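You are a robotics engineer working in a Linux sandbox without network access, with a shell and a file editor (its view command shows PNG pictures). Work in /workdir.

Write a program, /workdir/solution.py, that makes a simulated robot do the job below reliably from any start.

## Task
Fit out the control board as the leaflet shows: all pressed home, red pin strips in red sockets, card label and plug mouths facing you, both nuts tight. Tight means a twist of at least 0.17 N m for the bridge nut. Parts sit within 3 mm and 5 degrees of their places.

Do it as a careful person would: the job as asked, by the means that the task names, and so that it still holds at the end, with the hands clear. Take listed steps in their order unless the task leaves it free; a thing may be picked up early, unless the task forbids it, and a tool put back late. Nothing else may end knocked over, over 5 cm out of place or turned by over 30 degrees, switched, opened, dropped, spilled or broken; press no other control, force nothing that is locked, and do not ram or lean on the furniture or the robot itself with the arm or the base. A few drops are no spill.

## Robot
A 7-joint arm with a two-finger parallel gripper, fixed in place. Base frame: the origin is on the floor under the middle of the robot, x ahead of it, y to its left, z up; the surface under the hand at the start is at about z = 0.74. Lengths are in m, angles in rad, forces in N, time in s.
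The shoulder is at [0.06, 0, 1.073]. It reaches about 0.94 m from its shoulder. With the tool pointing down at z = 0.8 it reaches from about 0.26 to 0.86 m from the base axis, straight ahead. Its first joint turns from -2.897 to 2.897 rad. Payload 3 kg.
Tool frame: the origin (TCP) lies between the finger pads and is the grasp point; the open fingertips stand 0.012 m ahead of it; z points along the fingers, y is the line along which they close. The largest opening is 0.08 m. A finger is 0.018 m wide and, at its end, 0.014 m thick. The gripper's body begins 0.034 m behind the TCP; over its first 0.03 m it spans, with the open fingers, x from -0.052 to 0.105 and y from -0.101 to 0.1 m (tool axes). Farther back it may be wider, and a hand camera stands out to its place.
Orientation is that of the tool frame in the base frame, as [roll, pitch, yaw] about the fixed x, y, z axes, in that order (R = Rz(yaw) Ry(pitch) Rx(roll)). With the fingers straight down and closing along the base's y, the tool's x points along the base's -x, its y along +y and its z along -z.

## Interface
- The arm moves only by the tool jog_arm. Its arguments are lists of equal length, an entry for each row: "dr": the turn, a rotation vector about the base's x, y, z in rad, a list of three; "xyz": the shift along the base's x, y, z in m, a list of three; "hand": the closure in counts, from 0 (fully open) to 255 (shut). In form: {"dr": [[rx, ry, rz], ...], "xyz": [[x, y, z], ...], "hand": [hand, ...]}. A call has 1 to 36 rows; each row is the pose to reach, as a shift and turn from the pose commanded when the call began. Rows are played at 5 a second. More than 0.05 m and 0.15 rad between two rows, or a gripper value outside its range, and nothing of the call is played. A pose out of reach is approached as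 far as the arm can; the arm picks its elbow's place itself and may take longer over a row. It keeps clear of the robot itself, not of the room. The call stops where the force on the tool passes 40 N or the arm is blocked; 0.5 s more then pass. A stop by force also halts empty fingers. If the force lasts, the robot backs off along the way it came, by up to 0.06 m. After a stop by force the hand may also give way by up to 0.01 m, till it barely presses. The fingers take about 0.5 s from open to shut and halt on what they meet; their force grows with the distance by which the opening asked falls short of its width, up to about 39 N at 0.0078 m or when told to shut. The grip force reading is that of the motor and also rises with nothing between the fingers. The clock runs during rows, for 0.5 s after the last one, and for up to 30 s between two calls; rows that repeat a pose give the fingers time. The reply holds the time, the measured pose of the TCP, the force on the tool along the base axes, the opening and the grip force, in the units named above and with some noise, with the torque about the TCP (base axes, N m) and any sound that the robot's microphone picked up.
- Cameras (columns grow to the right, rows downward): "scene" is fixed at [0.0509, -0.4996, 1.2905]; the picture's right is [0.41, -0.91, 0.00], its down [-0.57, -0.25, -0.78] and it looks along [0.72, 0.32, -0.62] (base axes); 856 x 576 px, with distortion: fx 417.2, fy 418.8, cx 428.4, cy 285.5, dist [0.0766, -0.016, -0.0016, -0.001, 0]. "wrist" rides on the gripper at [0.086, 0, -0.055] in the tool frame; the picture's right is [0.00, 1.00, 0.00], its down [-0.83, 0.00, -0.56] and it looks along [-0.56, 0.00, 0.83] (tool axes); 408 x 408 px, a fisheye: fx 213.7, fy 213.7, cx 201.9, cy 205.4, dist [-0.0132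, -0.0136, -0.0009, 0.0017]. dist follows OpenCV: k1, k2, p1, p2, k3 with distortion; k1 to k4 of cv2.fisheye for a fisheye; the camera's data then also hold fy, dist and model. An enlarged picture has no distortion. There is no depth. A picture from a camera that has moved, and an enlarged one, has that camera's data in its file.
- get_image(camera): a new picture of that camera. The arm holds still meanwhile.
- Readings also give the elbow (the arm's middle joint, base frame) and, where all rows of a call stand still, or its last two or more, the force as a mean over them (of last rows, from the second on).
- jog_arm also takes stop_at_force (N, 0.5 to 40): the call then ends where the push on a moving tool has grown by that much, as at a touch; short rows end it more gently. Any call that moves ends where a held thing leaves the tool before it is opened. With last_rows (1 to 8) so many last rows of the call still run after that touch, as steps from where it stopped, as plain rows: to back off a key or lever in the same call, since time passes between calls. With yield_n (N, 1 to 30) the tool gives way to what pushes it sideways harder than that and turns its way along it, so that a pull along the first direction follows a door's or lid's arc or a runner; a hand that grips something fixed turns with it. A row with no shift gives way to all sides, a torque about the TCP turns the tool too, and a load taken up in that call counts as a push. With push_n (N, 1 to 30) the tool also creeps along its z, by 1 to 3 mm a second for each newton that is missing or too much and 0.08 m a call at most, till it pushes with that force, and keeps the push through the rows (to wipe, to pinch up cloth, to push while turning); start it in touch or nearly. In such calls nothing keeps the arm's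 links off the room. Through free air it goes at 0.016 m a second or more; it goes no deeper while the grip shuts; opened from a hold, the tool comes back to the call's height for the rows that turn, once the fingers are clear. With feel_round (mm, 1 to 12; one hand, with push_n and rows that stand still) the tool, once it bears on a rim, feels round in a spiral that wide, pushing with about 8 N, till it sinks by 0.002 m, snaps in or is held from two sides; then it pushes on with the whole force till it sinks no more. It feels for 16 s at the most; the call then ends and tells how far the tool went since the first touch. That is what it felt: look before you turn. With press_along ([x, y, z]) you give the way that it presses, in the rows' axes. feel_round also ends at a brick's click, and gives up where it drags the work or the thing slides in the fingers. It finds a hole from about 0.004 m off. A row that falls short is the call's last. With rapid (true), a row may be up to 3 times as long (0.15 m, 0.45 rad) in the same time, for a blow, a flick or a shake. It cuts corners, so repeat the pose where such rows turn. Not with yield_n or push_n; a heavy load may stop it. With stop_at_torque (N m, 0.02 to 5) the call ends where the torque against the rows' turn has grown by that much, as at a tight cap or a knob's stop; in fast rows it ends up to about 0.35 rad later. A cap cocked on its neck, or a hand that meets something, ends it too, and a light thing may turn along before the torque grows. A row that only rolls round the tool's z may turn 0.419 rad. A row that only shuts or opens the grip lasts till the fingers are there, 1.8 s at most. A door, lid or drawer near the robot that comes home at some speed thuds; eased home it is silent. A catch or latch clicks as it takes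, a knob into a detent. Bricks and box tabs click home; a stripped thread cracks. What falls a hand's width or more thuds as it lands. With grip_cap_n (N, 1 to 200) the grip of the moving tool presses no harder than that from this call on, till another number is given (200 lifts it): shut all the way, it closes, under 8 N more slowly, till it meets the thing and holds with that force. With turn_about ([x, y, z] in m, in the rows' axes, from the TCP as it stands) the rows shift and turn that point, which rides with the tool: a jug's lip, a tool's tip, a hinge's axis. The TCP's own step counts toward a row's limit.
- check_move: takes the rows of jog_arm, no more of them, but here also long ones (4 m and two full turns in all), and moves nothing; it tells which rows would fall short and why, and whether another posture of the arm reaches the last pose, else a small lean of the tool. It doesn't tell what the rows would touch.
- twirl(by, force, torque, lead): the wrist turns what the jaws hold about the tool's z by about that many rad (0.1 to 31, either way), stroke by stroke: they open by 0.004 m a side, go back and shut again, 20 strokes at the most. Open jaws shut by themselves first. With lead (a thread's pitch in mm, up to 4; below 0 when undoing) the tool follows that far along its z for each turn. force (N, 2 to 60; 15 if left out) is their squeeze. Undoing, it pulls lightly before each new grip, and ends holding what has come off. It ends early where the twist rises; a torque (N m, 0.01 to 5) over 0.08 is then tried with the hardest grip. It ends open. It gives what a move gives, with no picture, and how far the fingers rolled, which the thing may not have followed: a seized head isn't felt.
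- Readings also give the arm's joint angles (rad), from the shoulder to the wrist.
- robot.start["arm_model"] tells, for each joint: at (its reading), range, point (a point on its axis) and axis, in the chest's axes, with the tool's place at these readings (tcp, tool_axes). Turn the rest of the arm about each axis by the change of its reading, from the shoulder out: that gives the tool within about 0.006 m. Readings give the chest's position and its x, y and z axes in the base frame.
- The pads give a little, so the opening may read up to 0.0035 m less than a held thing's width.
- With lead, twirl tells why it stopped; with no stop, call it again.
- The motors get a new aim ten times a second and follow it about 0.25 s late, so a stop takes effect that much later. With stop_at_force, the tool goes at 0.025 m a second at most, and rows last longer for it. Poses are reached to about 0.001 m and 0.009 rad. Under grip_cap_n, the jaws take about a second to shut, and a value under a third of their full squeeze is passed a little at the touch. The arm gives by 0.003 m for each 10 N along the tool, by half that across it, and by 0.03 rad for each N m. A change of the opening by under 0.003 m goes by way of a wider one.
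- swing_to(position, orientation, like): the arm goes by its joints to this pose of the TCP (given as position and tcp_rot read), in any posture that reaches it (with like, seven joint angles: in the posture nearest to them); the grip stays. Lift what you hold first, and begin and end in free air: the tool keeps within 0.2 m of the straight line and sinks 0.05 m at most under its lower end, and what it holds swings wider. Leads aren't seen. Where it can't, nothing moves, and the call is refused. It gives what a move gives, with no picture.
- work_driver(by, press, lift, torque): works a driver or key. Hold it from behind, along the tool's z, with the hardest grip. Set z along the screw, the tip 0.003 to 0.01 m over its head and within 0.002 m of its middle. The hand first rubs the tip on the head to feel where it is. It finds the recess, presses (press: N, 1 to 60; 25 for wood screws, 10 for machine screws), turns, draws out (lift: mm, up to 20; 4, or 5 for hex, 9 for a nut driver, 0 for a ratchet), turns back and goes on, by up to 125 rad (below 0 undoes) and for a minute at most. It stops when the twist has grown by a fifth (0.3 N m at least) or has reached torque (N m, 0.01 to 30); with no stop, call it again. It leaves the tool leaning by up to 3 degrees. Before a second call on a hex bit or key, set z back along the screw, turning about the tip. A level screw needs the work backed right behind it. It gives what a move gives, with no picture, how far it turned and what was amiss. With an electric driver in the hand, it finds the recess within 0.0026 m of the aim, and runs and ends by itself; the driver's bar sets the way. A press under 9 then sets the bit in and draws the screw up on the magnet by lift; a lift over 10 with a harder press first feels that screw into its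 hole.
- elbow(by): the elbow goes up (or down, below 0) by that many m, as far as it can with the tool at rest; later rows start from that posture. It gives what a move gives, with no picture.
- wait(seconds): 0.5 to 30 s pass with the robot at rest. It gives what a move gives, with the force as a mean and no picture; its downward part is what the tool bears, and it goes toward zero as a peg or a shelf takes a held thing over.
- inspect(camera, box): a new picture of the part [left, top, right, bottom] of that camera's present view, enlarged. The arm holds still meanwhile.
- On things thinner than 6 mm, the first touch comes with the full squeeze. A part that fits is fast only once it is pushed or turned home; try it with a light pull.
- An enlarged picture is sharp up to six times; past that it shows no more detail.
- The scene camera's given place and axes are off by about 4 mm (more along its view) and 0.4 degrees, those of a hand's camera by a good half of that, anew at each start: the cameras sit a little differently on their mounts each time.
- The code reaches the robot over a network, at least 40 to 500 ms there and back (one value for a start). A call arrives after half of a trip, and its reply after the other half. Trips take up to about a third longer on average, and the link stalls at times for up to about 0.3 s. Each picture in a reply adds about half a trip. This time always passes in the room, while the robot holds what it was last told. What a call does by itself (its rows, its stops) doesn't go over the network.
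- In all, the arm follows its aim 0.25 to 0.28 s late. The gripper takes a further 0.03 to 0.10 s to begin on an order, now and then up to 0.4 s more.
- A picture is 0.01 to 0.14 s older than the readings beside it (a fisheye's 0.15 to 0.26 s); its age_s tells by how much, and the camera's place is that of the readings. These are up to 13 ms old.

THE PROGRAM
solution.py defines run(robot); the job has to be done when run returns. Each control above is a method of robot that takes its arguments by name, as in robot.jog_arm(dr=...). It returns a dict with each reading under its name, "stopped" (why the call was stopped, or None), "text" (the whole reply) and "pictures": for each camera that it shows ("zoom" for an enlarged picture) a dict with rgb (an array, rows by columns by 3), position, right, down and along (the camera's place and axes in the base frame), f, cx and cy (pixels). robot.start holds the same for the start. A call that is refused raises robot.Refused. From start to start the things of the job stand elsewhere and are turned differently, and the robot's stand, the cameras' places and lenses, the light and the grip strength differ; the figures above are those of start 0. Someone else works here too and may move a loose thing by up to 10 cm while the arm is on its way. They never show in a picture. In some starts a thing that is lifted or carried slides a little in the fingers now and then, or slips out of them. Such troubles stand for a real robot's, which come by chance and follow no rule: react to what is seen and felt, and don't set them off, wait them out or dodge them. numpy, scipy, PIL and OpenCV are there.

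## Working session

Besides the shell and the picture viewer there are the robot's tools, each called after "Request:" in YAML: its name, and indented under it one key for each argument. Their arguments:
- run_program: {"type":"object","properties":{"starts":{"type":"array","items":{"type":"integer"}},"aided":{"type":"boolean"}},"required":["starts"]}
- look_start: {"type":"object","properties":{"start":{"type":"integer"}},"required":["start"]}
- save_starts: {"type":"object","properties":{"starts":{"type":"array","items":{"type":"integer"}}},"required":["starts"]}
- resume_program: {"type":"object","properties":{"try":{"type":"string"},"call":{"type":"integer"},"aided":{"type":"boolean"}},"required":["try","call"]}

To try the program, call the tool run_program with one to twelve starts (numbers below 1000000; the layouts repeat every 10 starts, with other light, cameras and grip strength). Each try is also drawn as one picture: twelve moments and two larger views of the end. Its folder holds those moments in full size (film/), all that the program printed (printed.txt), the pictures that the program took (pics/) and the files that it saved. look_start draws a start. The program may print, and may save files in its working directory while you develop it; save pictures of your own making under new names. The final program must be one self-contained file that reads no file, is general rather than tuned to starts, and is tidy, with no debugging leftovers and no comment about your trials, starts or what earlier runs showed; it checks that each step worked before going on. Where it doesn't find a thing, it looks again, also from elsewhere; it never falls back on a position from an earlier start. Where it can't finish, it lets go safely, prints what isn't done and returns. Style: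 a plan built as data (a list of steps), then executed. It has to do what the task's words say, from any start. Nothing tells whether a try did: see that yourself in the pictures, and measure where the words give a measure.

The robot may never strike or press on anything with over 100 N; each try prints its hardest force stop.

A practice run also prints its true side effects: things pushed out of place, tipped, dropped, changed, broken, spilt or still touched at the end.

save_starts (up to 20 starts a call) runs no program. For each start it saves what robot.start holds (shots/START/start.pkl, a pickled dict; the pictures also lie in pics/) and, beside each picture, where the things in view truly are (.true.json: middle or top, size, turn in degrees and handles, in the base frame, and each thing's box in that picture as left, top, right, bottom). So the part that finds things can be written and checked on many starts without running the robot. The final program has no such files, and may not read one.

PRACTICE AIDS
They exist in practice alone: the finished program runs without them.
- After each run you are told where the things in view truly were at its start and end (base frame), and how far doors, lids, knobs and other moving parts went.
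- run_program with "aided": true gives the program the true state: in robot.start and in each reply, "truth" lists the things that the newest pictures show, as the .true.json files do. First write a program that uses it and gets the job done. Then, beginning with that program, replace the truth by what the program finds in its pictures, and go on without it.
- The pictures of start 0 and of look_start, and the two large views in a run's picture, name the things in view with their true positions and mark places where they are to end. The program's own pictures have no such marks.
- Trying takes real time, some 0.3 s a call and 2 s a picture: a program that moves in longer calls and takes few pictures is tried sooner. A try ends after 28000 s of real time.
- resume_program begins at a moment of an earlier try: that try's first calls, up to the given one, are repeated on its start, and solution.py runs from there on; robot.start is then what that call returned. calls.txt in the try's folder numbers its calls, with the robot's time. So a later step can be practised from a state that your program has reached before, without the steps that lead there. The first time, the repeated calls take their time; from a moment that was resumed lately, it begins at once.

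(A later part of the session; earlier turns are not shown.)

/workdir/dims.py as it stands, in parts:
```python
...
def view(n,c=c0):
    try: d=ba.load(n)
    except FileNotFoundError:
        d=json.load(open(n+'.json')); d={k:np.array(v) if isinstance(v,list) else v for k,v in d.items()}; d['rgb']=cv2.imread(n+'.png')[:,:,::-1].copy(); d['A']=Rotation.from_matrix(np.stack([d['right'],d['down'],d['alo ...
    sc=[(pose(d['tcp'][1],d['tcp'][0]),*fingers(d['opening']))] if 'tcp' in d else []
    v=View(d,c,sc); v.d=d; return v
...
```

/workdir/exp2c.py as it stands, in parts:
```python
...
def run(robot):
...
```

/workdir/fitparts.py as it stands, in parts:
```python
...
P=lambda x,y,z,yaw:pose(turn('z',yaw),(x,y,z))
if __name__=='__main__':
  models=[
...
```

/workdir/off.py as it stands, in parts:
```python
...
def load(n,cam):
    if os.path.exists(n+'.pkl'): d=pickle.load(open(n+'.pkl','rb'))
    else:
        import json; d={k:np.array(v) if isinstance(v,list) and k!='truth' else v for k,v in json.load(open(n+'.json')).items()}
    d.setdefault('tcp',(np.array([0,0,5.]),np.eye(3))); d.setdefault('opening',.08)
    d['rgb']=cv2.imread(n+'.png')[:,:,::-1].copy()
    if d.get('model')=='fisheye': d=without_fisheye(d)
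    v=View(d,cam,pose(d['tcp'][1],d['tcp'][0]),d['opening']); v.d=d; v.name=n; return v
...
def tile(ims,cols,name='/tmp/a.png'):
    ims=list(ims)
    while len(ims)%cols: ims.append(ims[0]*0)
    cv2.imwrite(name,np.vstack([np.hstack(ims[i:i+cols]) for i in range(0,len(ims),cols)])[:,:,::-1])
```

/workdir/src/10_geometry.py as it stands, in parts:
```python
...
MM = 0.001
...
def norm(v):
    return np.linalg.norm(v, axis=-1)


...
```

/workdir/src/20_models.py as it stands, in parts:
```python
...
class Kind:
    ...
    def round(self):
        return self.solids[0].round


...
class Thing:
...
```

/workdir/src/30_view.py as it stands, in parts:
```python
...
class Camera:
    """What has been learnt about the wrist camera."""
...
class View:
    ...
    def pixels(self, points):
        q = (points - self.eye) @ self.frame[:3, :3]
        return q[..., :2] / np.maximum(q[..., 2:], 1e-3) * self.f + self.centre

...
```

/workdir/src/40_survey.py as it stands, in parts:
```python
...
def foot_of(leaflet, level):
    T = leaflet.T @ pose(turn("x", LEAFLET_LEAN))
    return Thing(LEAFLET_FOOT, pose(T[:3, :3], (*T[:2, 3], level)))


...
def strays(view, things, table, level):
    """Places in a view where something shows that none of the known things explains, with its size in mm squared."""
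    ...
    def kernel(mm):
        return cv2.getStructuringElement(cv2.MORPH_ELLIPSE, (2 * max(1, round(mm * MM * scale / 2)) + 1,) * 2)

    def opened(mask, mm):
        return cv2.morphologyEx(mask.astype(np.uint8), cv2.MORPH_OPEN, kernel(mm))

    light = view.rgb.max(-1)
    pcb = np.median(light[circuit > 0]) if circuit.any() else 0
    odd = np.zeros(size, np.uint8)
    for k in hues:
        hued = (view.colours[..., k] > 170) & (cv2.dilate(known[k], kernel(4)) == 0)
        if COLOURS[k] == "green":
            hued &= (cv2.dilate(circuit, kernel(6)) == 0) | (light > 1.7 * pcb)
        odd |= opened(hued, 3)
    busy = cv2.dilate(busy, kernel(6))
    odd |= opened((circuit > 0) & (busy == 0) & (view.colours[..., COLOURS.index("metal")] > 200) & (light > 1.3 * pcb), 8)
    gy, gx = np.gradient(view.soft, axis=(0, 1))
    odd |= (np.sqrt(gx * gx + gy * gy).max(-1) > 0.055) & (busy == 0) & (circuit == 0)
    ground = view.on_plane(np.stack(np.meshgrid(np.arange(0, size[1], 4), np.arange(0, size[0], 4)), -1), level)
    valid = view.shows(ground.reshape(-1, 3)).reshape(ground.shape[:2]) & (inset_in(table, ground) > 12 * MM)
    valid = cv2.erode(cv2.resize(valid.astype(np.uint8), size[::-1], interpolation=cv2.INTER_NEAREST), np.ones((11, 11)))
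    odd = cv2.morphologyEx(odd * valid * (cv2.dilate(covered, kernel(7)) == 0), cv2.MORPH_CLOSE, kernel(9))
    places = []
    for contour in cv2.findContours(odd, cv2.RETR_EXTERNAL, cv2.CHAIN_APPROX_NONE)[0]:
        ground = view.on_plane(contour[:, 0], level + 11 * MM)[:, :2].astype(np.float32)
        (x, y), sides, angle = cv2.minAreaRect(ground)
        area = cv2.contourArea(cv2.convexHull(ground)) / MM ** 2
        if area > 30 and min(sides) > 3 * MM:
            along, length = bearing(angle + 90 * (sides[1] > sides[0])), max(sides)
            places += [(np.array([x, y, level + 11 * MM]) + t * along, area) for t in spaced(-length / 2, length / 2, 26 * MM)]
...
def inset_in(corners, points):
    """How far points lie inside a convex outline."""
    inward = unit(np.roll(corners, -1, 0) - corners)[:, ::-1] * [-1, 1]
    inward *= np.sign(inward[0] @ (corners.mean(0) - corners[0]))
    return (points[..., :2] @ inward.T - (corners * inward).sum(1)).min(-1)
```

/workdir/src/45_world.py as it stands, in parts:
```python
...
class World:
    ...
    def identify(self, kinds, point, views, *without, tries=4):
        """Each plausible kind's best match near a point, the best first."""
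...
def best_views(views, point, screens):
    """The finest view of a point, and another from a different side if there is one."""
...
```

```bash
cd /workdir; cat /tmp/o1 /tmp/o2; ps aux | grep t4.py | head; free -m; cat /tmp/bash_jobs.1000/dd0bb4aca4b3/rc
```

```text
0 122s 102 missing ['memory card'] [('nut', 140), ('nut', 141), ('yellow fuse', 'yellow fuse', 5, 87, 62), ('plug', 'radio module', 81, 0, 160), ('blue driver', 'blue stepper driver', 6, 0, 75), ('red fuse', 'red fuse', 8, 87, 82), ('gold driver', 'gold stepper driver', 2, 0, 26), ('blue fuse', 'blue fuse', 1, 87, 112)]
1 144s 100 missing ['memory card'] [('blue driver', 'blue stepper driver', 3, 0, 16), ('nut', 142), ('nut', 133), ('blue driver', 'blue stepper driver', 5, 0, 32), ('yellow fuse', 'yellow fuse', 7, 87, 99), ('plug', 'terminal plug', 4, 0, 167), ('plug', 'terminal plug', 5, 0, 169), ('gold driver', 'gold stepper driver', 4, 0, 10)]
2 160s 89 missing ['gold driver', 'yellow fuse', 'memory card'] [('nut', 135), ('nut', 140), ('blue fuse', 'blue fuse', 2, 87, 109), ('plug', 'terminal plug', 4, 0, 14), ('gold driver', 'gold stepper driver', 4, 0, 24), ('blue driver', 'blue fuse', 19, 87, 71), ('blue driver', 'blue stepper driver', 6, 0, 11)]
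3 291s 139 missing ['memory card'] [('blue driver', 'blue stepper driver', 4, 0, 17), ('nut', 132), ('radio module', 'radio module', 5, 0, 7), ('plug', 'gold stepper driver', 66, 0, 95), ('yellow fuse', 'yellow fuse', 13, 87, 150), ('plug', 'blue stepper driver', 70, 0, 139)]
4 173s 110 missing ['memory card'] [('nut', 140), ('plug', 'terminal plug', 5, 90, 98), ('plug', 'terminal plug', 3, 0, 163)]
5 144s 123 missing ['memory card'] [('nut', 145), ('nut', 132), ('gold driver', 'gold stepper driver', 3, 0, 123), ('red fuse', 'red fuse', 5, 87, 96), ('blue driver', 'blue stepper driver', 3, 0, 14), ('radio module', 'radio module', 5, 0, 34), ('gold driver', 'yellow fuse', 17, 87, 70), ('plug', 'terminal plug', 4, 0, 166), ('plug', 'terminal plug', 4, 0, 18)]
6 168s 124 missing ['memory card'] [('blue driver', 'blue stepper driver', 4, 0, 17), ('radio module', 'radio module', 4, 6, 16), ('blue driver', 'blue stepper driver', 2, 0, 19), ('nut', 138), ('red fuse', 'red fuse', 5, 87, 69), ('nut', 135), ('yellow fuse', 'yellow fuse', 6, 87, 107), ('gold driver', 'gold stepper driver', 9, 0, 8)]
7 345s 189 missing ['memory card'] [('blue driver', 'blue stepper driver', 5, 0, 7), ('nut', 144), ('gold driver', 'gold stepper driver', 4, 0, 19), ('blue driver', 'blue stepper driver', 5, 0, 13), ('nut', 150), ('plug', 'terminal plug', 5, 0, 1), ('yellow fuse', 'yellow fuse', 5, 87, 74), ('gold driver', 'yellow fuse', 13, 87, 70), ('plug', 'terminal plug', 8, 0, 26), ('relay', 'terminal plug', 97, 0, 55), ('plug', 'terminal plug', 5, 0, 3), ('blue fuse', 'blue fuse', 5, 87, 103), ('red fuse', 'red fuse', 6, 87, 93), ('blue driver', 'blue stepper driver', 10, 0, 2), ('blue driver', 'blue stepper driver', 15, 0, 8)]
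8 208s 121 missing [] [('nut', 143), ('nut', 135), ('blue driver', 'blue stepper driver', 4, 0, 25), ('blue fuse', 'blue fuse', 5, 87, 113), ('blue driver', 'blue stepper driver', 3, 0, 13), ('plug', 'terminal plug', 5, 0, 158), ('blue driver', 'blue stepper driver', 3, 0, 30), ('plug', 'terminal plug', 5, 0, 3), ('plug', 'control board', 120, 0, 63), ('red fuse', 'red fuse', 6, 87, 98), ('relay', 'plug-in relay', 5, 0, 3), ('memory card', 167)]
agent     3624  0.0  0.0   4320  2632 ?        S    01:41   0:00 grep t4.py
               total        used        free      shared  buff/cache   available
Mem:            3984         565        3378          13         260        3419
Swap:              0           0           0cat: /tmp/bash_jobs.1000/dd0bb4aca4b3/rc: No such file or directory
```

```bash
cd /workdir && kill -- -$(cat /tmp/bash_jobs.1000/dd0bb4aca4b3/pid); cat > /tmp/t5.py <<'E'
exec(open('/workdir/off.py').read())
import cProfile,pstats
def world(s):
    cam=Camera(); w=World(); cam.error,cam.cast,w.table,F,br=pickle.load(open(f'/tmp/fix{s}.pkl','rb'))
    tiles=[load(f[:-4],cam) for f in sorted(glob.glob(f'runs/008_start{s}/S[0-9][0-9][0-9].png'))]
    w.fixtures={k:Thing(k,F[k.name],True) for k in(BOARD,DRIVER_TRAY,FITTINGS_TRAY,LEAFLET)}; w.level=F['board'][2,3]
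    w.fixtures[LEAFLET_FOOT]=foot_of(w.fixtures[LEAFLET],w.level); w.loose=[Thing(BRIDGE,br,True)]
    return w,tiles
if __name__=='__main__':
  w,tiles=world(int(sys.argv[1])); ims=[]; t=time.time()
  for v in tiles:
    im=(255*(v.rgb/255.)**.7).astype(np.uint8)
    for p,a in strays(v,w.things,w.table,w.level):
        u=v.pixels(p).astype(int); cv2.circle(im,tuple(u),14,(255,0,255),2); cv2.putText(im,'%d'%a,tuple(u+[14,0]),0,.6,(255,255,0),2)
    ims.append(cv2.resize(im,(280,280),interpolation=cv2.INTER_AREA))
  print(time.time()-t); tile(ims,6)
  p=np.array([.523,.099,.751]); V=best_views(tiles,p,[]); K=[BLUE_DRIVER,RELAY,RADIO,NUT]; [k.sketches for k in K]
  cProfile.run('w.identify(K,p,V)','/tmp/prof'); pstats.Stats('/tmp/prof').sort_stats('tottime').print_stats(6)
E
python3 /tmp/t5.py 3 | cut -c1-150
```

```text
2.502471685409546
Tue Dec 22 01:41:21 2026    /tmp/prof

         356023 function calls (356015 primitive calls) in 2.116 seconds

   Ordered by: internal time
   List reduced from 222 to 6 due to restriction <6>

   ncalls  tottime  percall  cumtime  percall filename:lineno(function)
    42821    0.791    0.000    1.059    0.000 /workdir/src/10_geometry.py:175(surface)
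        3    0.323    0.108    0.323    0.108 {built-in method scipy.sparse._sparsetools.csr_matvecs}
    10937    0.256    0.000    0.267    0.000 /workdir/src/10_geometry.py:147(box_edges)
       64    0.093    0.001    0.093    0.001 {built-in method numpy.array}
      118    0.077    0.001    0.077    0.001 {method 'reshape' of 'numpy.ndarray' objects}

bash: kill: (-3588) - No such process
```

View /tmp/a.png

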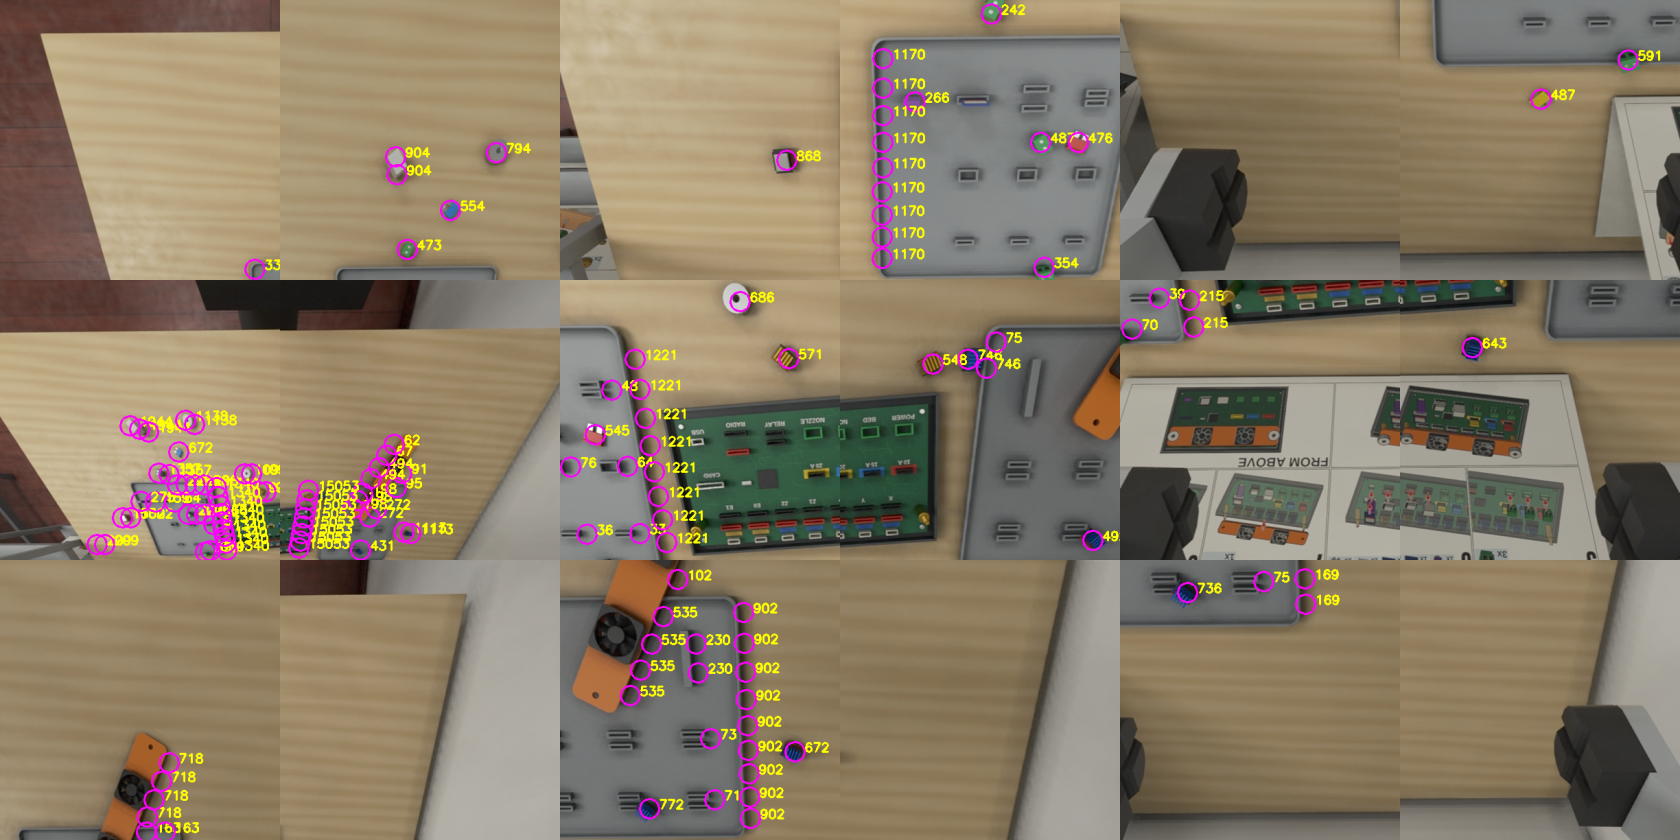

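```bash
cd /workdir
python3 - <<'E'
def sub(f,a,b,n=1):
    s=open(f).read(); assert a in s,(f,a); open(f,'w').write(s.replace(a,b,n))
f='/workdir/src/40_survey.py'
sub(f,"""    busy = cv2.dilate(busy, kernel(6))
""","""    busy = cv2.dilate(busy, kernel(7))
""")
sub(f,"""    odd |= (np.sqrt(gx * gx + gy * gy).max(-1) > 0.055) & (busy == 0) & (circuit == 0)
""","""    edges = (np.sqrt(gx * gx + gy * gy).max(-1) > 0.055) & (busy == 0) & (circuit == 0)
    edges &= cv2.dilate(covered, kernel(7)) == 0
    odd |= opened(cv2.morphologyEx(edges.astype(np.uint8), cv2.MORPH_CLOSE, kernel(14)), 8)
""")
sub(f,"""& (inset_in(table, ground) > 12 * MM)
""","""& (inset_in(table, ground) > 12 * MM)
    valid &= view.f / norm(ground - view.eye) > 600
""")
sub(f,"(cv2.dilate(covered, kernel(7)) == 0), cv2.MORPH_CLOSE, kernel(9))","(cv2.dilate(covered, kernel(5)) == 0), cv2.MORPH_CLOSE, kernel(5))")
E
cat > /tmp/t6.py <<'E'
exec(open('/tmp/t5.py').read().split("if __name__")[0])
TR=pickle.load(open('truth.pkl','rb'))
for s in map(int,sys.argv[1:]):
    w,tiles=world(s); P=[]
    for p,a in sorted([x for v in tiles for x in strays(v,w.things,w.table,w.level)],key=lambda x:-x[1]):
        if all(norm(p-q)>.014 for q,_ in P): P.append((p,a))
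    T=[(t['name'],np.array(t['centre'])) for t in TR[s] if max(t['size'])<.1]
    miss=[(n,round(1e3*min(norm((p-c)[:2]) for p,_ in P))) for n,c in T if min(norm((p-c)[:2]) for p,_ in P)>.007]
    extra=[(np.round(p[:2],3).tolist(),round(a)) for p,a in P if min(norm((p-c)[:2]) for _,c in T)>.012]
    print(s,len(P),miss,extra)
E
python3 /tmp/t6.py 0 1 2 3 4 > /tmp/o1 2>&1 & python3 /tmp/t6.py 5 6 7 8 9 > /tmp/o2 2>&1; wait; cat /tmp/o1 /tmp/o2
```

```text
0 16 [('blue stepper driver', 96), ('red fuse', 95)] [([0.487, -0.221], 785), ([0.535, -0.108], 696), ([0.583, -0.373], 175), ([0.541, -0.409], 95)]
1 17 [('terminal plug', 68), ('terminal plug', 132), ('plug-in relay', 7)] [([0.541, -0.371], 765), ([0.636, -0.136], 688), ([0.523, 0.434], 334), ([0.584, -0.322], 198), ([0.755, -0.009], 48)]
2 19 [] [([0.48, -0.293], 819), ([0.483, -0.151], 815), ([0.527, 0.479], 337), ([0.583, -0.27], 221), ([0.496, -0.144], 52)]
3 19 [('yellow fuse', 8), ('plug-in relay', 9), ('memory card', 58)] [([0.39, -0.194], 784), ([0.509, -0.049], 672), ([0.527, 0.354], 210), ([0.583, -0.375], 174)]
4 20 [('blue stepper driver', 9), ('terminal plug', 77), ('plug-in relay', 12)] [([0.479, -0.278], 762), ([0.546, -0.451], 734), ([0.696, 0.308], 713), ([0.584, -0.321], 198), ([0.532, 0.435], 151), ([0.648, -0.424], 79)]
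5 23 [('blue stepper driver', 7), ('blue fuse', 7), ('terminal plug', 93)] [([0.517, -0.267], 1006), ([0.875, -0.296], 822), ([0.454, 0.219], 747), ([0.546, 0.481], 469), ([0.57, 0.482], 469), ([0.595, 0.483], 469), ([0.62, 0.484], 469), ([0.644, 0.485], 469), ([0.669, 0.486], 469), ([0.585, -0.327], 193)]
6 19 [('blue stepper driver', 8)] [([0.761, -0.108], 802), ([0.821, -0.324], 769), ([0.821, 0.321], 756), ([0.57, -0.406], 163), ([0.51, 0.342], 125)]
7 21 [('terminal plug', 13), ('terminal plug', 8), ('terminal plug', 9)] [([0.702, -0.229], 2879), ([0.694, -0.207], 2879), ([0.679, -0.162], 2879), ([0.631, -0.481], 804), ([0.814, -0.346], 733), ([0.487, 0.366], 276), ([0.587, -0.377], 188), ([0.953, -0.6], 84)]
8 20 [('blue stepper driver', 99), ('terminal plug', 10), ('radio module', 59)] [([0.815, -0.187], 1083), ([0.551, -0.155], 795), ([0.54, 0.459], 788), ([0.532, 0.479], 788), ([0.787, -0.371], 736), ([0.888, -0.223], 693), ([0.885, -0.239], 662), ([0.584, -0.269], 234)]
9 23 [('plug-in relay', 8)] [([0.658, 0.364], 1457), ([0.511, 0.437], 1102), ([0.514, 0.458], 1102), ([0.517, 0.48], 1102), ([0.505, -0.117], 1020), ([0.387, -0.231], 790), ([0.732, -0.18], 785), ([0.583, -0.323], 195), ([0.557, 0.493], 42)]
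```

```bash
cd /workdir && ls && wc -l src/*.py && cat src/10_geometry.py src/20_models.py
```

```text
ba.py
ba7.py
cal0.npy
cal0f.npy
dims.py
err0.npy
err0b.npy
exp1.py
exp2.py
exp2b.py
exp2c.py
fitparts.py
kin.py
lib0.py
meas.py
mont.py
off.py
old
pics
runs
shots
solution.py
src
start0
truth.pkl
  268 src/10_geometry.py
  179 src/20_models.py
  392 src/30_view.py
  179 src/40_survey.py
  173 src/45_world.py
 1191 total
"""Fits out the control board as its leaflet shows.

The job is a list of steps (PLAN). Things are found with the wrist camera by fitting box models of the kit to
enlarged pictures; grasps and paths are checked against a height map of everything seen.
"""
import itertools
from dataclasses import dataclass, field
from functools import cached_property

import cv2
import numpy as np
from scipy import sparse
from scipy.optimize import linear_sum_assignment
from scipy.spatial.transform import Rotation

MM = 0.001
UP = np.array([0.0, 0.0, 1.0])
SIDES = (-1, 1)


class Trouble(Exception):
    """A step went wrong in a way that a fresh look may mend."""


# ---------------------------------------------------------------- rigid motions

def pose(R=None, p=(0, 0, 0)):
    T = np.eye(4)
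    T[:3, 3] = p
    if R is not None:
        T[:3, :3] = R
    return T


def turn(axis, degrees):
    i, j = {"x": (1, 2), "y": (2, 0), "z": (0, 1)}[axis]
    R, angle = np.eye(3), np.radians(degrees)
    R[i, i] = R[j, j] = np.cos(angle)
    R[j, i], R[i, j] = np.sin(angle), -np.sin(angle)
    return R


def inverse(T):
    return pose(T[:3, :3].T, -T[:3, :3].T @ T[:3, 3])


def apply(T, points):
    return np.asarray(points) @ T[:3, :3].T + T[:3, 3]


def shifted(T, by):
    return pose(T[:3, :3], T[:3, 3] + by)


def turned(T, R, about):
    return pose(R @ T[:3, :3], about + R @ (T[:3, 3] - about))


def norm(v):
    return np.linalg.norm(v, axis=-1)


def unit(v):
    return v / (norm(v)[..., None] + 1e-12)


def rotvec(R):
    return Rotation.from_matrix(R).as_rotvec()


def rotmat(v):
    return Rotation.from_rotvec(v).as_matrix()


def degrees_between(a, b):
    return np.degrees(np.arccos(np.clip(unit(a) @ unit(b), -1, 1)))


def degrees_apart(A, B):
    return np.degrees(np.arccos(np.clip(((A[:3, :3] * B[:3, :3]).sum() - 1) / 2, -1, 1)))


def least_turn(a, b):
    return rotmat(unit(np.cross(a, b)) * np.radians(degrees_between(a, b)))


def heading(v):
    return np.degrees(np.arctan2(v[1], v[0]))


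def bearing(degrees):
    return turn("z", degrees)[:, 0]


def wrapped(degrees, period=360):
    return (degrees + period / 2) % period - period / 2


def ramp(x, zero, one):
    return np.clip((x - zero) / (one - zero), 0, 1)


def blend(A, B, share):
    R = rotmat(share * rotvec(B[:3, :3] @ A[:3, :3].T)) @ A[:3, :3]
    return pose(R, A[:3, 3] + share * (B[:3, 3] - A[:3, 3]))


# ---------------------------------------------------------------- shapes

COLOURS = ["blue", "purple", "red", "green", "yellow", "orange", "black", "white", "grey", "metal", "wood", "any"]


@dataclass
class Solid:
    """A box or an upright cylinder; flat ones are prints."""
    colour: str
    lo: np.ndarray
    hi: np.ndarray
    bevel: float = 0.0
    round: bool = False

    @cached_property
    def corners(self):
        if not self.round:
            return np.array(list(itertools.product(*zip(self.lo, self.hi))))
        middle, radius = (self.lo + self.hi) / 2 * [1, 1, 0], (self.hi[0] - self.lo[0]) / 2
        return np.array([middle + radius * bearing(a) + z * UP
                         for a in range(0, 360, 30) for z in (self.lo[2], self.hi[2])])


def box(colour, x, y, wide, deep, z0, z1, bevel=0.0):
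    return Solid(colour, np.array([x - wide / 2, y - deep / 2, z0]) * MM,
                 np.array([x + wide / 2, y + deep / 2, z1]) * MM, bevel * MM)


def disc(colour, x, y, diameter, z0, z1):
    solid = box(colour, x, y, diameter, diameter, z0, z1)
    solid.round = True
    return solid


def spaced(a, b, step):
    n = max(1, round((b - a) / step))
    return a + (np.arange(n) + 0.5) * (b - a) / n


def box_edges(solid, step):
    """Rows of: point on the bevel's axis, tangent, and the normals of the two faces that meet there."""
    lo, hi, eye = solid.lo + solid.bevel, solid.hi - solid.bevel, np.eye(3)
    for a in range(3):
        b, c = (a + 1) % 3, (a + 2) % 3
        if hi[a] - lo[a] < 0.9 * MM:
            continue
        for sb, sc, t in itertools.product(SIDES, SIDES, spaced(lo[a], hi[a], step)):
            if hi[2] == lo[2] and (eye[b] * sb + eye[c] * sc)[2] < 0:
                continue
            p = np.where(eye[b] * sb + eye[c] * sc > 0, hi, lo)
            p[a] = t
            yield p, eye[a], eye[b] * sb, eye[c] * sc


def disc_edges(solid, step):
    middle, radius = (solid.lo + solid.hi) / 2, (solid.hi[0] - solid.lo[0]) / 2
    n = int(np.clip(2 * np.pi * radius / step, 12, 48))
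    for angle in np.arange(n) * 360 / n:
        out, along = bearing(angle), bearing(angle + 90)
        rim = middle * [1, 1, 0] + radius * out
        yield rim + UP * solid.hi[2], along, out, UP
        if solid.hi[2] - solid.lo[2] > 0.9 * MM:
            yield rim + UP * solid.lo[2], along, out, -UP
            for z in spaced(solid.lo[2], solid.hi[2], step):
                yield rim + UP * z, UP, bearing(angle - 180 / n), bearing(angle + 180 / n)


def surface(solid, step):
    """Rows of: point on the surface, normal times the area it stands for."""
    middle, half = (solid.lo + solid.hi) / 2, (solid.hi - solid.lo) / 2
    for a, side in itertools.product(range(3), SIDES):
        b, c = (a + 1) % 3, (a + 2) % 3
        if min(half[b], half[c]) < 0.3 * MM:
            continue
        grid = list(itertools.product(spaced(-half[b], half[b], step), spaced(-half[c], half[c], step)))
        for u, v in grid:
            d, normal = np.zeros(3), np.eye(3)[a] * side
            d[[a, b, c]] = side * half[a], u, v
            if solid.round and a < 2:
                normal = unit(d * [1, 1, 0])
                d = normal * half[0] + UP * d[2]
            if not solid.round or np.hypot(d[0], d[1]) <= half[0] * 1.001:
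                yield middle + d, normal * 4 * half[b] * half[c] / len(grid)


def shell(solid, step):
    """Points all over a solid, its edges and corners included."""
    axes = [np.linspace(a, b, int(np.ceil((b - a) / step)) + 1) for a, b in zip(solid.lo, solid.hi)]
    points = np.stack(np.meshgrid(*axes), -1).reshape(-1, 3)
    points = points[((points == solid.lo) | (points == solid.hi)).any(1)]
    if solid.round:
        out = (points - (solid.lo + solid.hi) / 2) * [1, 1, 0]
        points = points - out + unit(out) * np.abs(out).max(1, keepdims=True)
    return points


def blocked(points, eye, lo, hi):
    """Which points are hidden from the eye by one of the boxes lo..hi."""
    if not len(points) or not len(lo):
        return np.zeros(len(points), bool)
    ray = eye - points
    rate = (1 / np.where(np.abs(ray) < 1e-9, 1e-9, ray)).astype(np.float32)
    start = points.astype(np.float32)
    enter, leave = np.zeros((len(points), len(lo)), np.float32), np.ones((len(points), len(lo)), np.float32)
    for k in range(3):
        a = (lo[:, k].astype(np.float32) - start[:, k, None]) * rate[:, k, None]
        b = (hi[:, k].astype(np.float32) - start[:, k, None]) * rate[:, k, None]
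        enter, leave = np.maximum(enter, np.minimum(a, b)), np.minimum(leave, np.maximum(a, b))
    return (enter < leave).any(axis=1)


class Shape:
    """Solids in one frame, with sample points on their edges and faces."""

    def __init__(self, solids, step):
        self.solids, self.step = solids, step
        self.corners = np.vstack([s.corners for s in solids])
        self.middle = (self.corners.min(0) + self.corners.max(0)) / 2
        self.radius = norm(self.corners - self.middle).max()
        thick = [s for s in solids if (s.hi - s.lo > 0.5 * MM).all()]
        inset = [np.r_[(s.hi - s.lo)[:2] * 0.146, 0] if s.round else np.full(3, 0.3 * s.bevel) for s in thick]
        inset = np.array(inset) + 0.05 * MM
        self.core = np.array([s.lo for s in thick]) + inset, np.array([s.hi for s in thick]) - inset
        edges = [list((disc_edges if s.round else box_edges)(s, step)) for s in solids]
        owner = np.repeat(np.arange(len(solids)), [len(e) for e in edges])
        self.edge, self.tangent, self.normal_a, self.normal_b = np.array(sum(edges, [])).transpose(1, 0, 2)
        self.bevel = np.array([s.bevel for s in solids])[owner, None]
        self.smooth = (self.normal_a * self.normal_b).sum(1) > 0.5
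        self.fine = np.array([np.sort(s.hi - s.lo)[1] < MM for s in solids])[owner]
        faces = [list(surface(s, 1.3 * step)) for s in solids]
        self.skin_colour = np.repeat([COLOURS.index(s.colour) for s in solids], [len(f) for f in faces])
        self.skin, self.skin_area = np.array(sum(faces, [])).transpose(1, 0, 2)
        for k, solid in enumerate(solids):
            if (solid.hi - solid.lo).min() < 0.5 * MM:
                under = ((self.skin > solid.lo - 0.2 * MM) & (self.skin < solid.hi + 0.2 * MM)).all(1)
                self.skin_colour[under] = COLOURS.index(solid.colour)

    @cached_property
    def cloud(self):
        return np.vstack([shell(s, self.step) for s in self.solids])

    def edges_seen(self, eye, among=True):
        """The edge samples that show from the eye (in the shape's frame): indices, places and worth."""
        ray = eye - self.edge
        a, b = (self.normal_a * ray).sum(1) > 0, (self.normal_b * ray).sum(1) > 0
        index = np.flatnonzero(np.where(self.smooth, a != b, a | b) & among)
        crease = unit(self.normal_a[index] + self.normal_b[index])
        across = np.cross(self.tangent[index], unit(ray[index]))
        side = unit(across) * np.sign((across * crease).sum(1))[:, None]
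        rim = (a != b)[index]
        points = self.edge[index] + self.bevel[index] * np.where(rim[:, None], side, crease)
        worth = norm(across) * np.where(rim, 1, 0.6) * np.where(self.fine[index], 0.4, 1)
        clear = ~blocked(points, eye, *self.core)
        return index[clear], points[clear], worth[clear]

    def skin_seen(self, eye, among=True):
        """The face samples that show from the eye: indices and the areas that they cover in its view."""
        area = (self.skin_area * unit(eye - self.skin)).sum(1)
        index = np.flatnonzero((area > 0.12 * norm(self.skin_area)) & among)
        index = index[~blocked(self.skin[index] + 0.1 * MM * unit(self.skin_area[index]), eye, *self.core)]
        return index, area[index]


# ---------------------------------------------------------------- the kit, in mm
# A part's origin lies under its middle, level with its pins' tips. Its axes are the board's once it is
# fitted: x to the right, y to the back, z up. The board's and the trays' origins lie on the table.

DRIVER_ROW, FUSE_ROW, PLUG_ROW = 40, -4, -46
COLUMNS = (-90, -56, -22)
POST, SHOULDER, STUD = 106, 43.6, 60
TRAY_FLOOR, HOLDER_TOP = 4, 12.5
LEAFLET_LEAN = 28.7


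def pin_strips(row):
    strips = [box("red", 0, row, 20.25, 2.65, 6.1, 8.9), box("black", 0, -row, 20.25, 2.65, 6.1, 8.9)]
    return strips + [box("any", 2.54 * (k - 3.5), s * row, 0.7, 0.7, 0, 6.1) for k in range(8) for s in SIDES]


def driver(colour):
    sink = [box(colour, 0, 0, 13.95, 11.95, 10.4, 12.6)]
    sink += [box(colour, 3.145 * k, 0, 1.4, 11.95, 12.6, 21.9) for k in range(-2, 3)]
    return sink + [box("any", 0, 0, 20.3, 12.5, 8.9, 10.4)] + pin_strips(6.35)


def fuse(colour):
    body = [box(colour, 0, 0, 18.2, 4.5, 6.2, 16.5, 0.4), box(colour, 0, 0, 19.1, 5.4, 16.5, 18.4, 0.3)]
    return body + [box("metal", 4.6 * s, 0, 5, 1, 0, 6.2) for s in SIDES]


def plug():
    solids = [box("green", 0, 0, 16.6, 13, 8, 23, 0.8), box("green", 0, 0, 14, 7, 0, 8, 0.5)]
    for s in SIDES:
        solids += [disc("metal", 3.8 * s, 0, 3.35, 23, 23.35), box("black", 3.8 * s, -6.55, 5, 0.1, 11.5, 17.5)]
    return solids


def relay():
    blades = [box("metal", 5 * s, 4.5 * t, 5, 0.8, 0, 7.6) for s in SIDES for t in SIDES]
    return [box("white", 0, 0, 23, 16, 7.6, 29.6, 0.8)] + blades


def radio():
    return [box("metal", 0, 0, 18, 14, 10.4, 16.35, 0.4), box("black", 0, 0, 26, 18, 8.9, 10.4)] + pin_strips(8.9)


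def card():
    label = [box("metal", 0, -1.1, 20, 0.1, 19.7, 30.2), box("red", 0, -1.1, 20, 0.1, 15, 19.7)]
    return [box("blue", 0, 0, 24, 2.1, 0, 32, 0.2)] + label


def stick():
    return [box("purple", 0, 0, 15.8, 7.9, 6, 38.3, 1.6), box("metal", 0, 0, 8.4, 2.4, 0, 6)]


def nut():
    return [disc("metal", 0, 0, 23.2, 4, 13.9), disc("metal", 0, 0, 12, 0, 4), disc("any", 0, 0, 6.6, 13.9, 13.9)]


def bridge():
    solids = [box("orange", 0, 0, 232, 44, 0, 4.3)]
    for s in SIDES:
        solids += [box("black", 45 * s, 0, 39.7, 39.7, 4.3, 14.4), disc("any", POST * s, 0, 6.2, 4.3, 4.3)]
    return solids


def board():
    solids = [box("green", 0, 0, 230, 135, 2, 13.1), box("black", 30, -2, 19.65, 19.65, 13.1, 14.5),
              box("metal", 94, -46, 12.15, 6.1, 13.1, 20.5), box("metal", 88, -2, 27.8, 5.8, 13.1, 24.9)]
    for s, strip in zip(SIDES, ("black", "red")):
        solids += [box("black", 0, 76.5 * s, 249.5, 2.6, 0, 16.8), box("black", 123.45 * s, 0, 2.6, 150.4, 0, 16.8),
                   disc("yellow", POST * s, DRIVER_ROW, 10.7, 13.1, SHOULDER),
                   disc("yellow", POST * s, DRIVER_ROW, 4.5, SHOULDER, STUD),
                   box("black", 16, -44 + 4.5 * s, 18.5, 4.3, 13.1, 22.1),
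                   box(strip, 55, -42 + 9 * s, 22, 4.76, 13.1, 21.6)]
        solids += [box(strip, x, DRIVER_ROW + 6.35 * s, 22.15, 4.72, 13.1, 21.75) for x in range(-75, 76, 30)]
    for x in range(-75, 76, 30):
        solids += [box("white", x, 63.1, 13, 5.1, 13.1, 20.5),
                   box("blue" if x < 30 else "yellow", x, 56, 18.35, 4.55, 13.1, 13.1)]
    for x, colour in zip(COLUMNS, ("red", "blue", "yellow")):
        solids += [box("black", x, FUSE_ROW, 18.05, 4.63, 13.1, 22), box(colour, x, FUSE_ROW, 26.4, 9.4, 13.1, 13.1),
                   box("green", x, PLUG_ROW, 17.8, 10.8, 13.1, 22)]
    return solids


def tray(holders, rails=()):
    solids = [box("grey", 0, 0, 244, 244, 0, TRAY_FLOOR)]
    for s in SIDES:
        solids += [box("grey", 0, 123.5 * s, 250, 3, 0, 10.5, 1), box("grey", 123.5 * s, 0, 3, 244, 0, 10.5, 1)]
    for x, y, wide, deep, top in holders:
        solids += [box("grey", x, y, wide, deep, TRAY_FLOOR, top), box("any", x, y, wide - 4.3, deep - 4.4, top, top)]
    return solids + [box("grey", x, -70, 8, 52, TRAY_FLOOR, 14) for x in rails]


DRIVER_HOLDERS = [(x, y + 6.35 * s, 24, 6.9, HOLDER_TOP) for x in (-75, 0, 75) for y in (80, 10) for s in SIDES]
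FUSE_HOLDERS = [(x, 80, 20.1, 6.8, HOLDER_TOP) for x in (-90, -30, 30)]
CARD_HOLDER, STICK_HOLDER = (30, -70, 30, 8, 16), (88, -70, 14.2, 8.2, 11.2)
OTHER_HOLDERS = [(x, 5, 19.8, 12.9, HOLDER_TOP) for x in (-90, -30, 30)]
OTHER_HOLDERS += [(x, -70 + row * s, wide, 6.9, HOLDER_TOP) for x, row, wide in ((-90, 4.5, 21), (-30, 9, 24)) for s in SIDES]


@dataclass(eq=False)
class Kind:
    name: str
    solids: list
    grip: Solid = None          # where the pads close on it
    reach: float = 0            # how far down the fingertips come when it is taken from above
    handed: bool = False        # whether its front differs from its back
    holders: list = ()          # where it can be stood up, if it can't stand on the table
    step: float = 1.5

    @cached_property
    def shape(self):
        return Shape(self.solids, self.step * MM)

    @cached_property
    def sketches(self):
        return Sketches(self.shape)

    @property
    def tongue(self):
        """How far it goes into a socket, in mm."""
        return min([solid.lo[2] / MM for solid in self.solids if solid.lo[2] > 0] + [12])

    @property
    def round(self):
        return self.solids[0].round


def grip(wide, deep, z0, z1):
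    return box("any", 0, 0, wide, deep, z0, z1)


BLUE_DRIVER = Kind("blue driver", driver("blue"), grip(13.95, 11.95, 10.4, 21.9), 11, True)
GOLD_DRIVER = Kind("gold driver", driver("yellow"), grip(13.95, 11.95, 10.4, 21.9), 11, True)
FUSES = [Kind(colour + " fuse", fuse(colour), grip(18.2, 4.5, 6.2, 18.4), 9.5, holders=FUSE_HOLDERS)
         for colour in ("red", "blue", "yellow")]
PLUG = Kind("plug", plug(), grip(16.6, 13, 8, 23), 10.5, True)
RELAY = Kind("relay", relay(), grip(23, 16, 7.6, 29.6), 15)
RADIO = Kind("radio module", radio(), grip(18, 14, 10.4, 16.35), 11, True)
CARD = Kind("memory card", card(), grip(24, 2.1, 10, 32), 19, True, [CARD_HOLDER])
STICK = Kind("memory stick", stick(), grip(15.8, 7.9, 6, 38.3), 22, holders=[STICK_HOLDER])
NUT = Kind("nut", nut(), disc("any", 0, 0, 23.2, 4, 13.9), 5)
BRIDGE = Kind("fan bridge", bridge(), grip(40, 44, 0, 4.3), -4, step=3)
BOARD = Kind("board", board(), step=2.5)
DRIVER_TRAY = Kind("driver tray", tray(DRIVER_HOLDERS, (-75, 75)), step=2.5)
FITTINGS_TRAY = Kind("fittings tray", tray(FUSE_HOLDERS + OTHER_HOLDERS + [CARD_HOLDER, STICK_HOLDER]), step=2.5)
LEAFLET = Kind("leaflet", [box("any", 0, 1, 420, 2, 0, 295)], step=8)
LEAFLET_FOOT = Kind("leaflet's foot", [box("any", 0, 95, 420, 194, 0, 6)], step=20)


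@dataclass(eq=False)
class Thing:
    kind: Kind
    T: np.ndarray
    exact: bool = False         # whether its pose comes from a close look
    views: list = field(default_factory=list)

    @property
    def middle(self):
        return apply(self.T, self.kind.shape.middle)

    @property
    def tilt(self):
        return degrees_between(self.T[:3, 2], UP)


# The hand in the tool's frame, in mm.

def span(x, y, z):
    return Solid("any", np.array([min(x), min(y), min(z)]) * MM, np.array([max(x), max(y), max(z)]) * MM)


FINGERTIP = 12 * MM
PAD = span((-9, 9), (0, 14.5), (-6, 12))
FINGER = [PAD, span((-10.5, 10.5), (8, 21), (-14, -4)), span((-10.5, 10.5), (8, 28), (-34, -12))]
PALM = span((-21, 21), (-102, 102), (-100, -34))
HAND = [PALM, span((-53, -20), (-16, 16), (-95, -47)), span((70, 104), (-15, 15), (-90, -56.5)),
        span((20, 75), (-8, 8), (-100, -62))]
WRIST = span((-52, 52), (-90, 52), (-260, -100))
```

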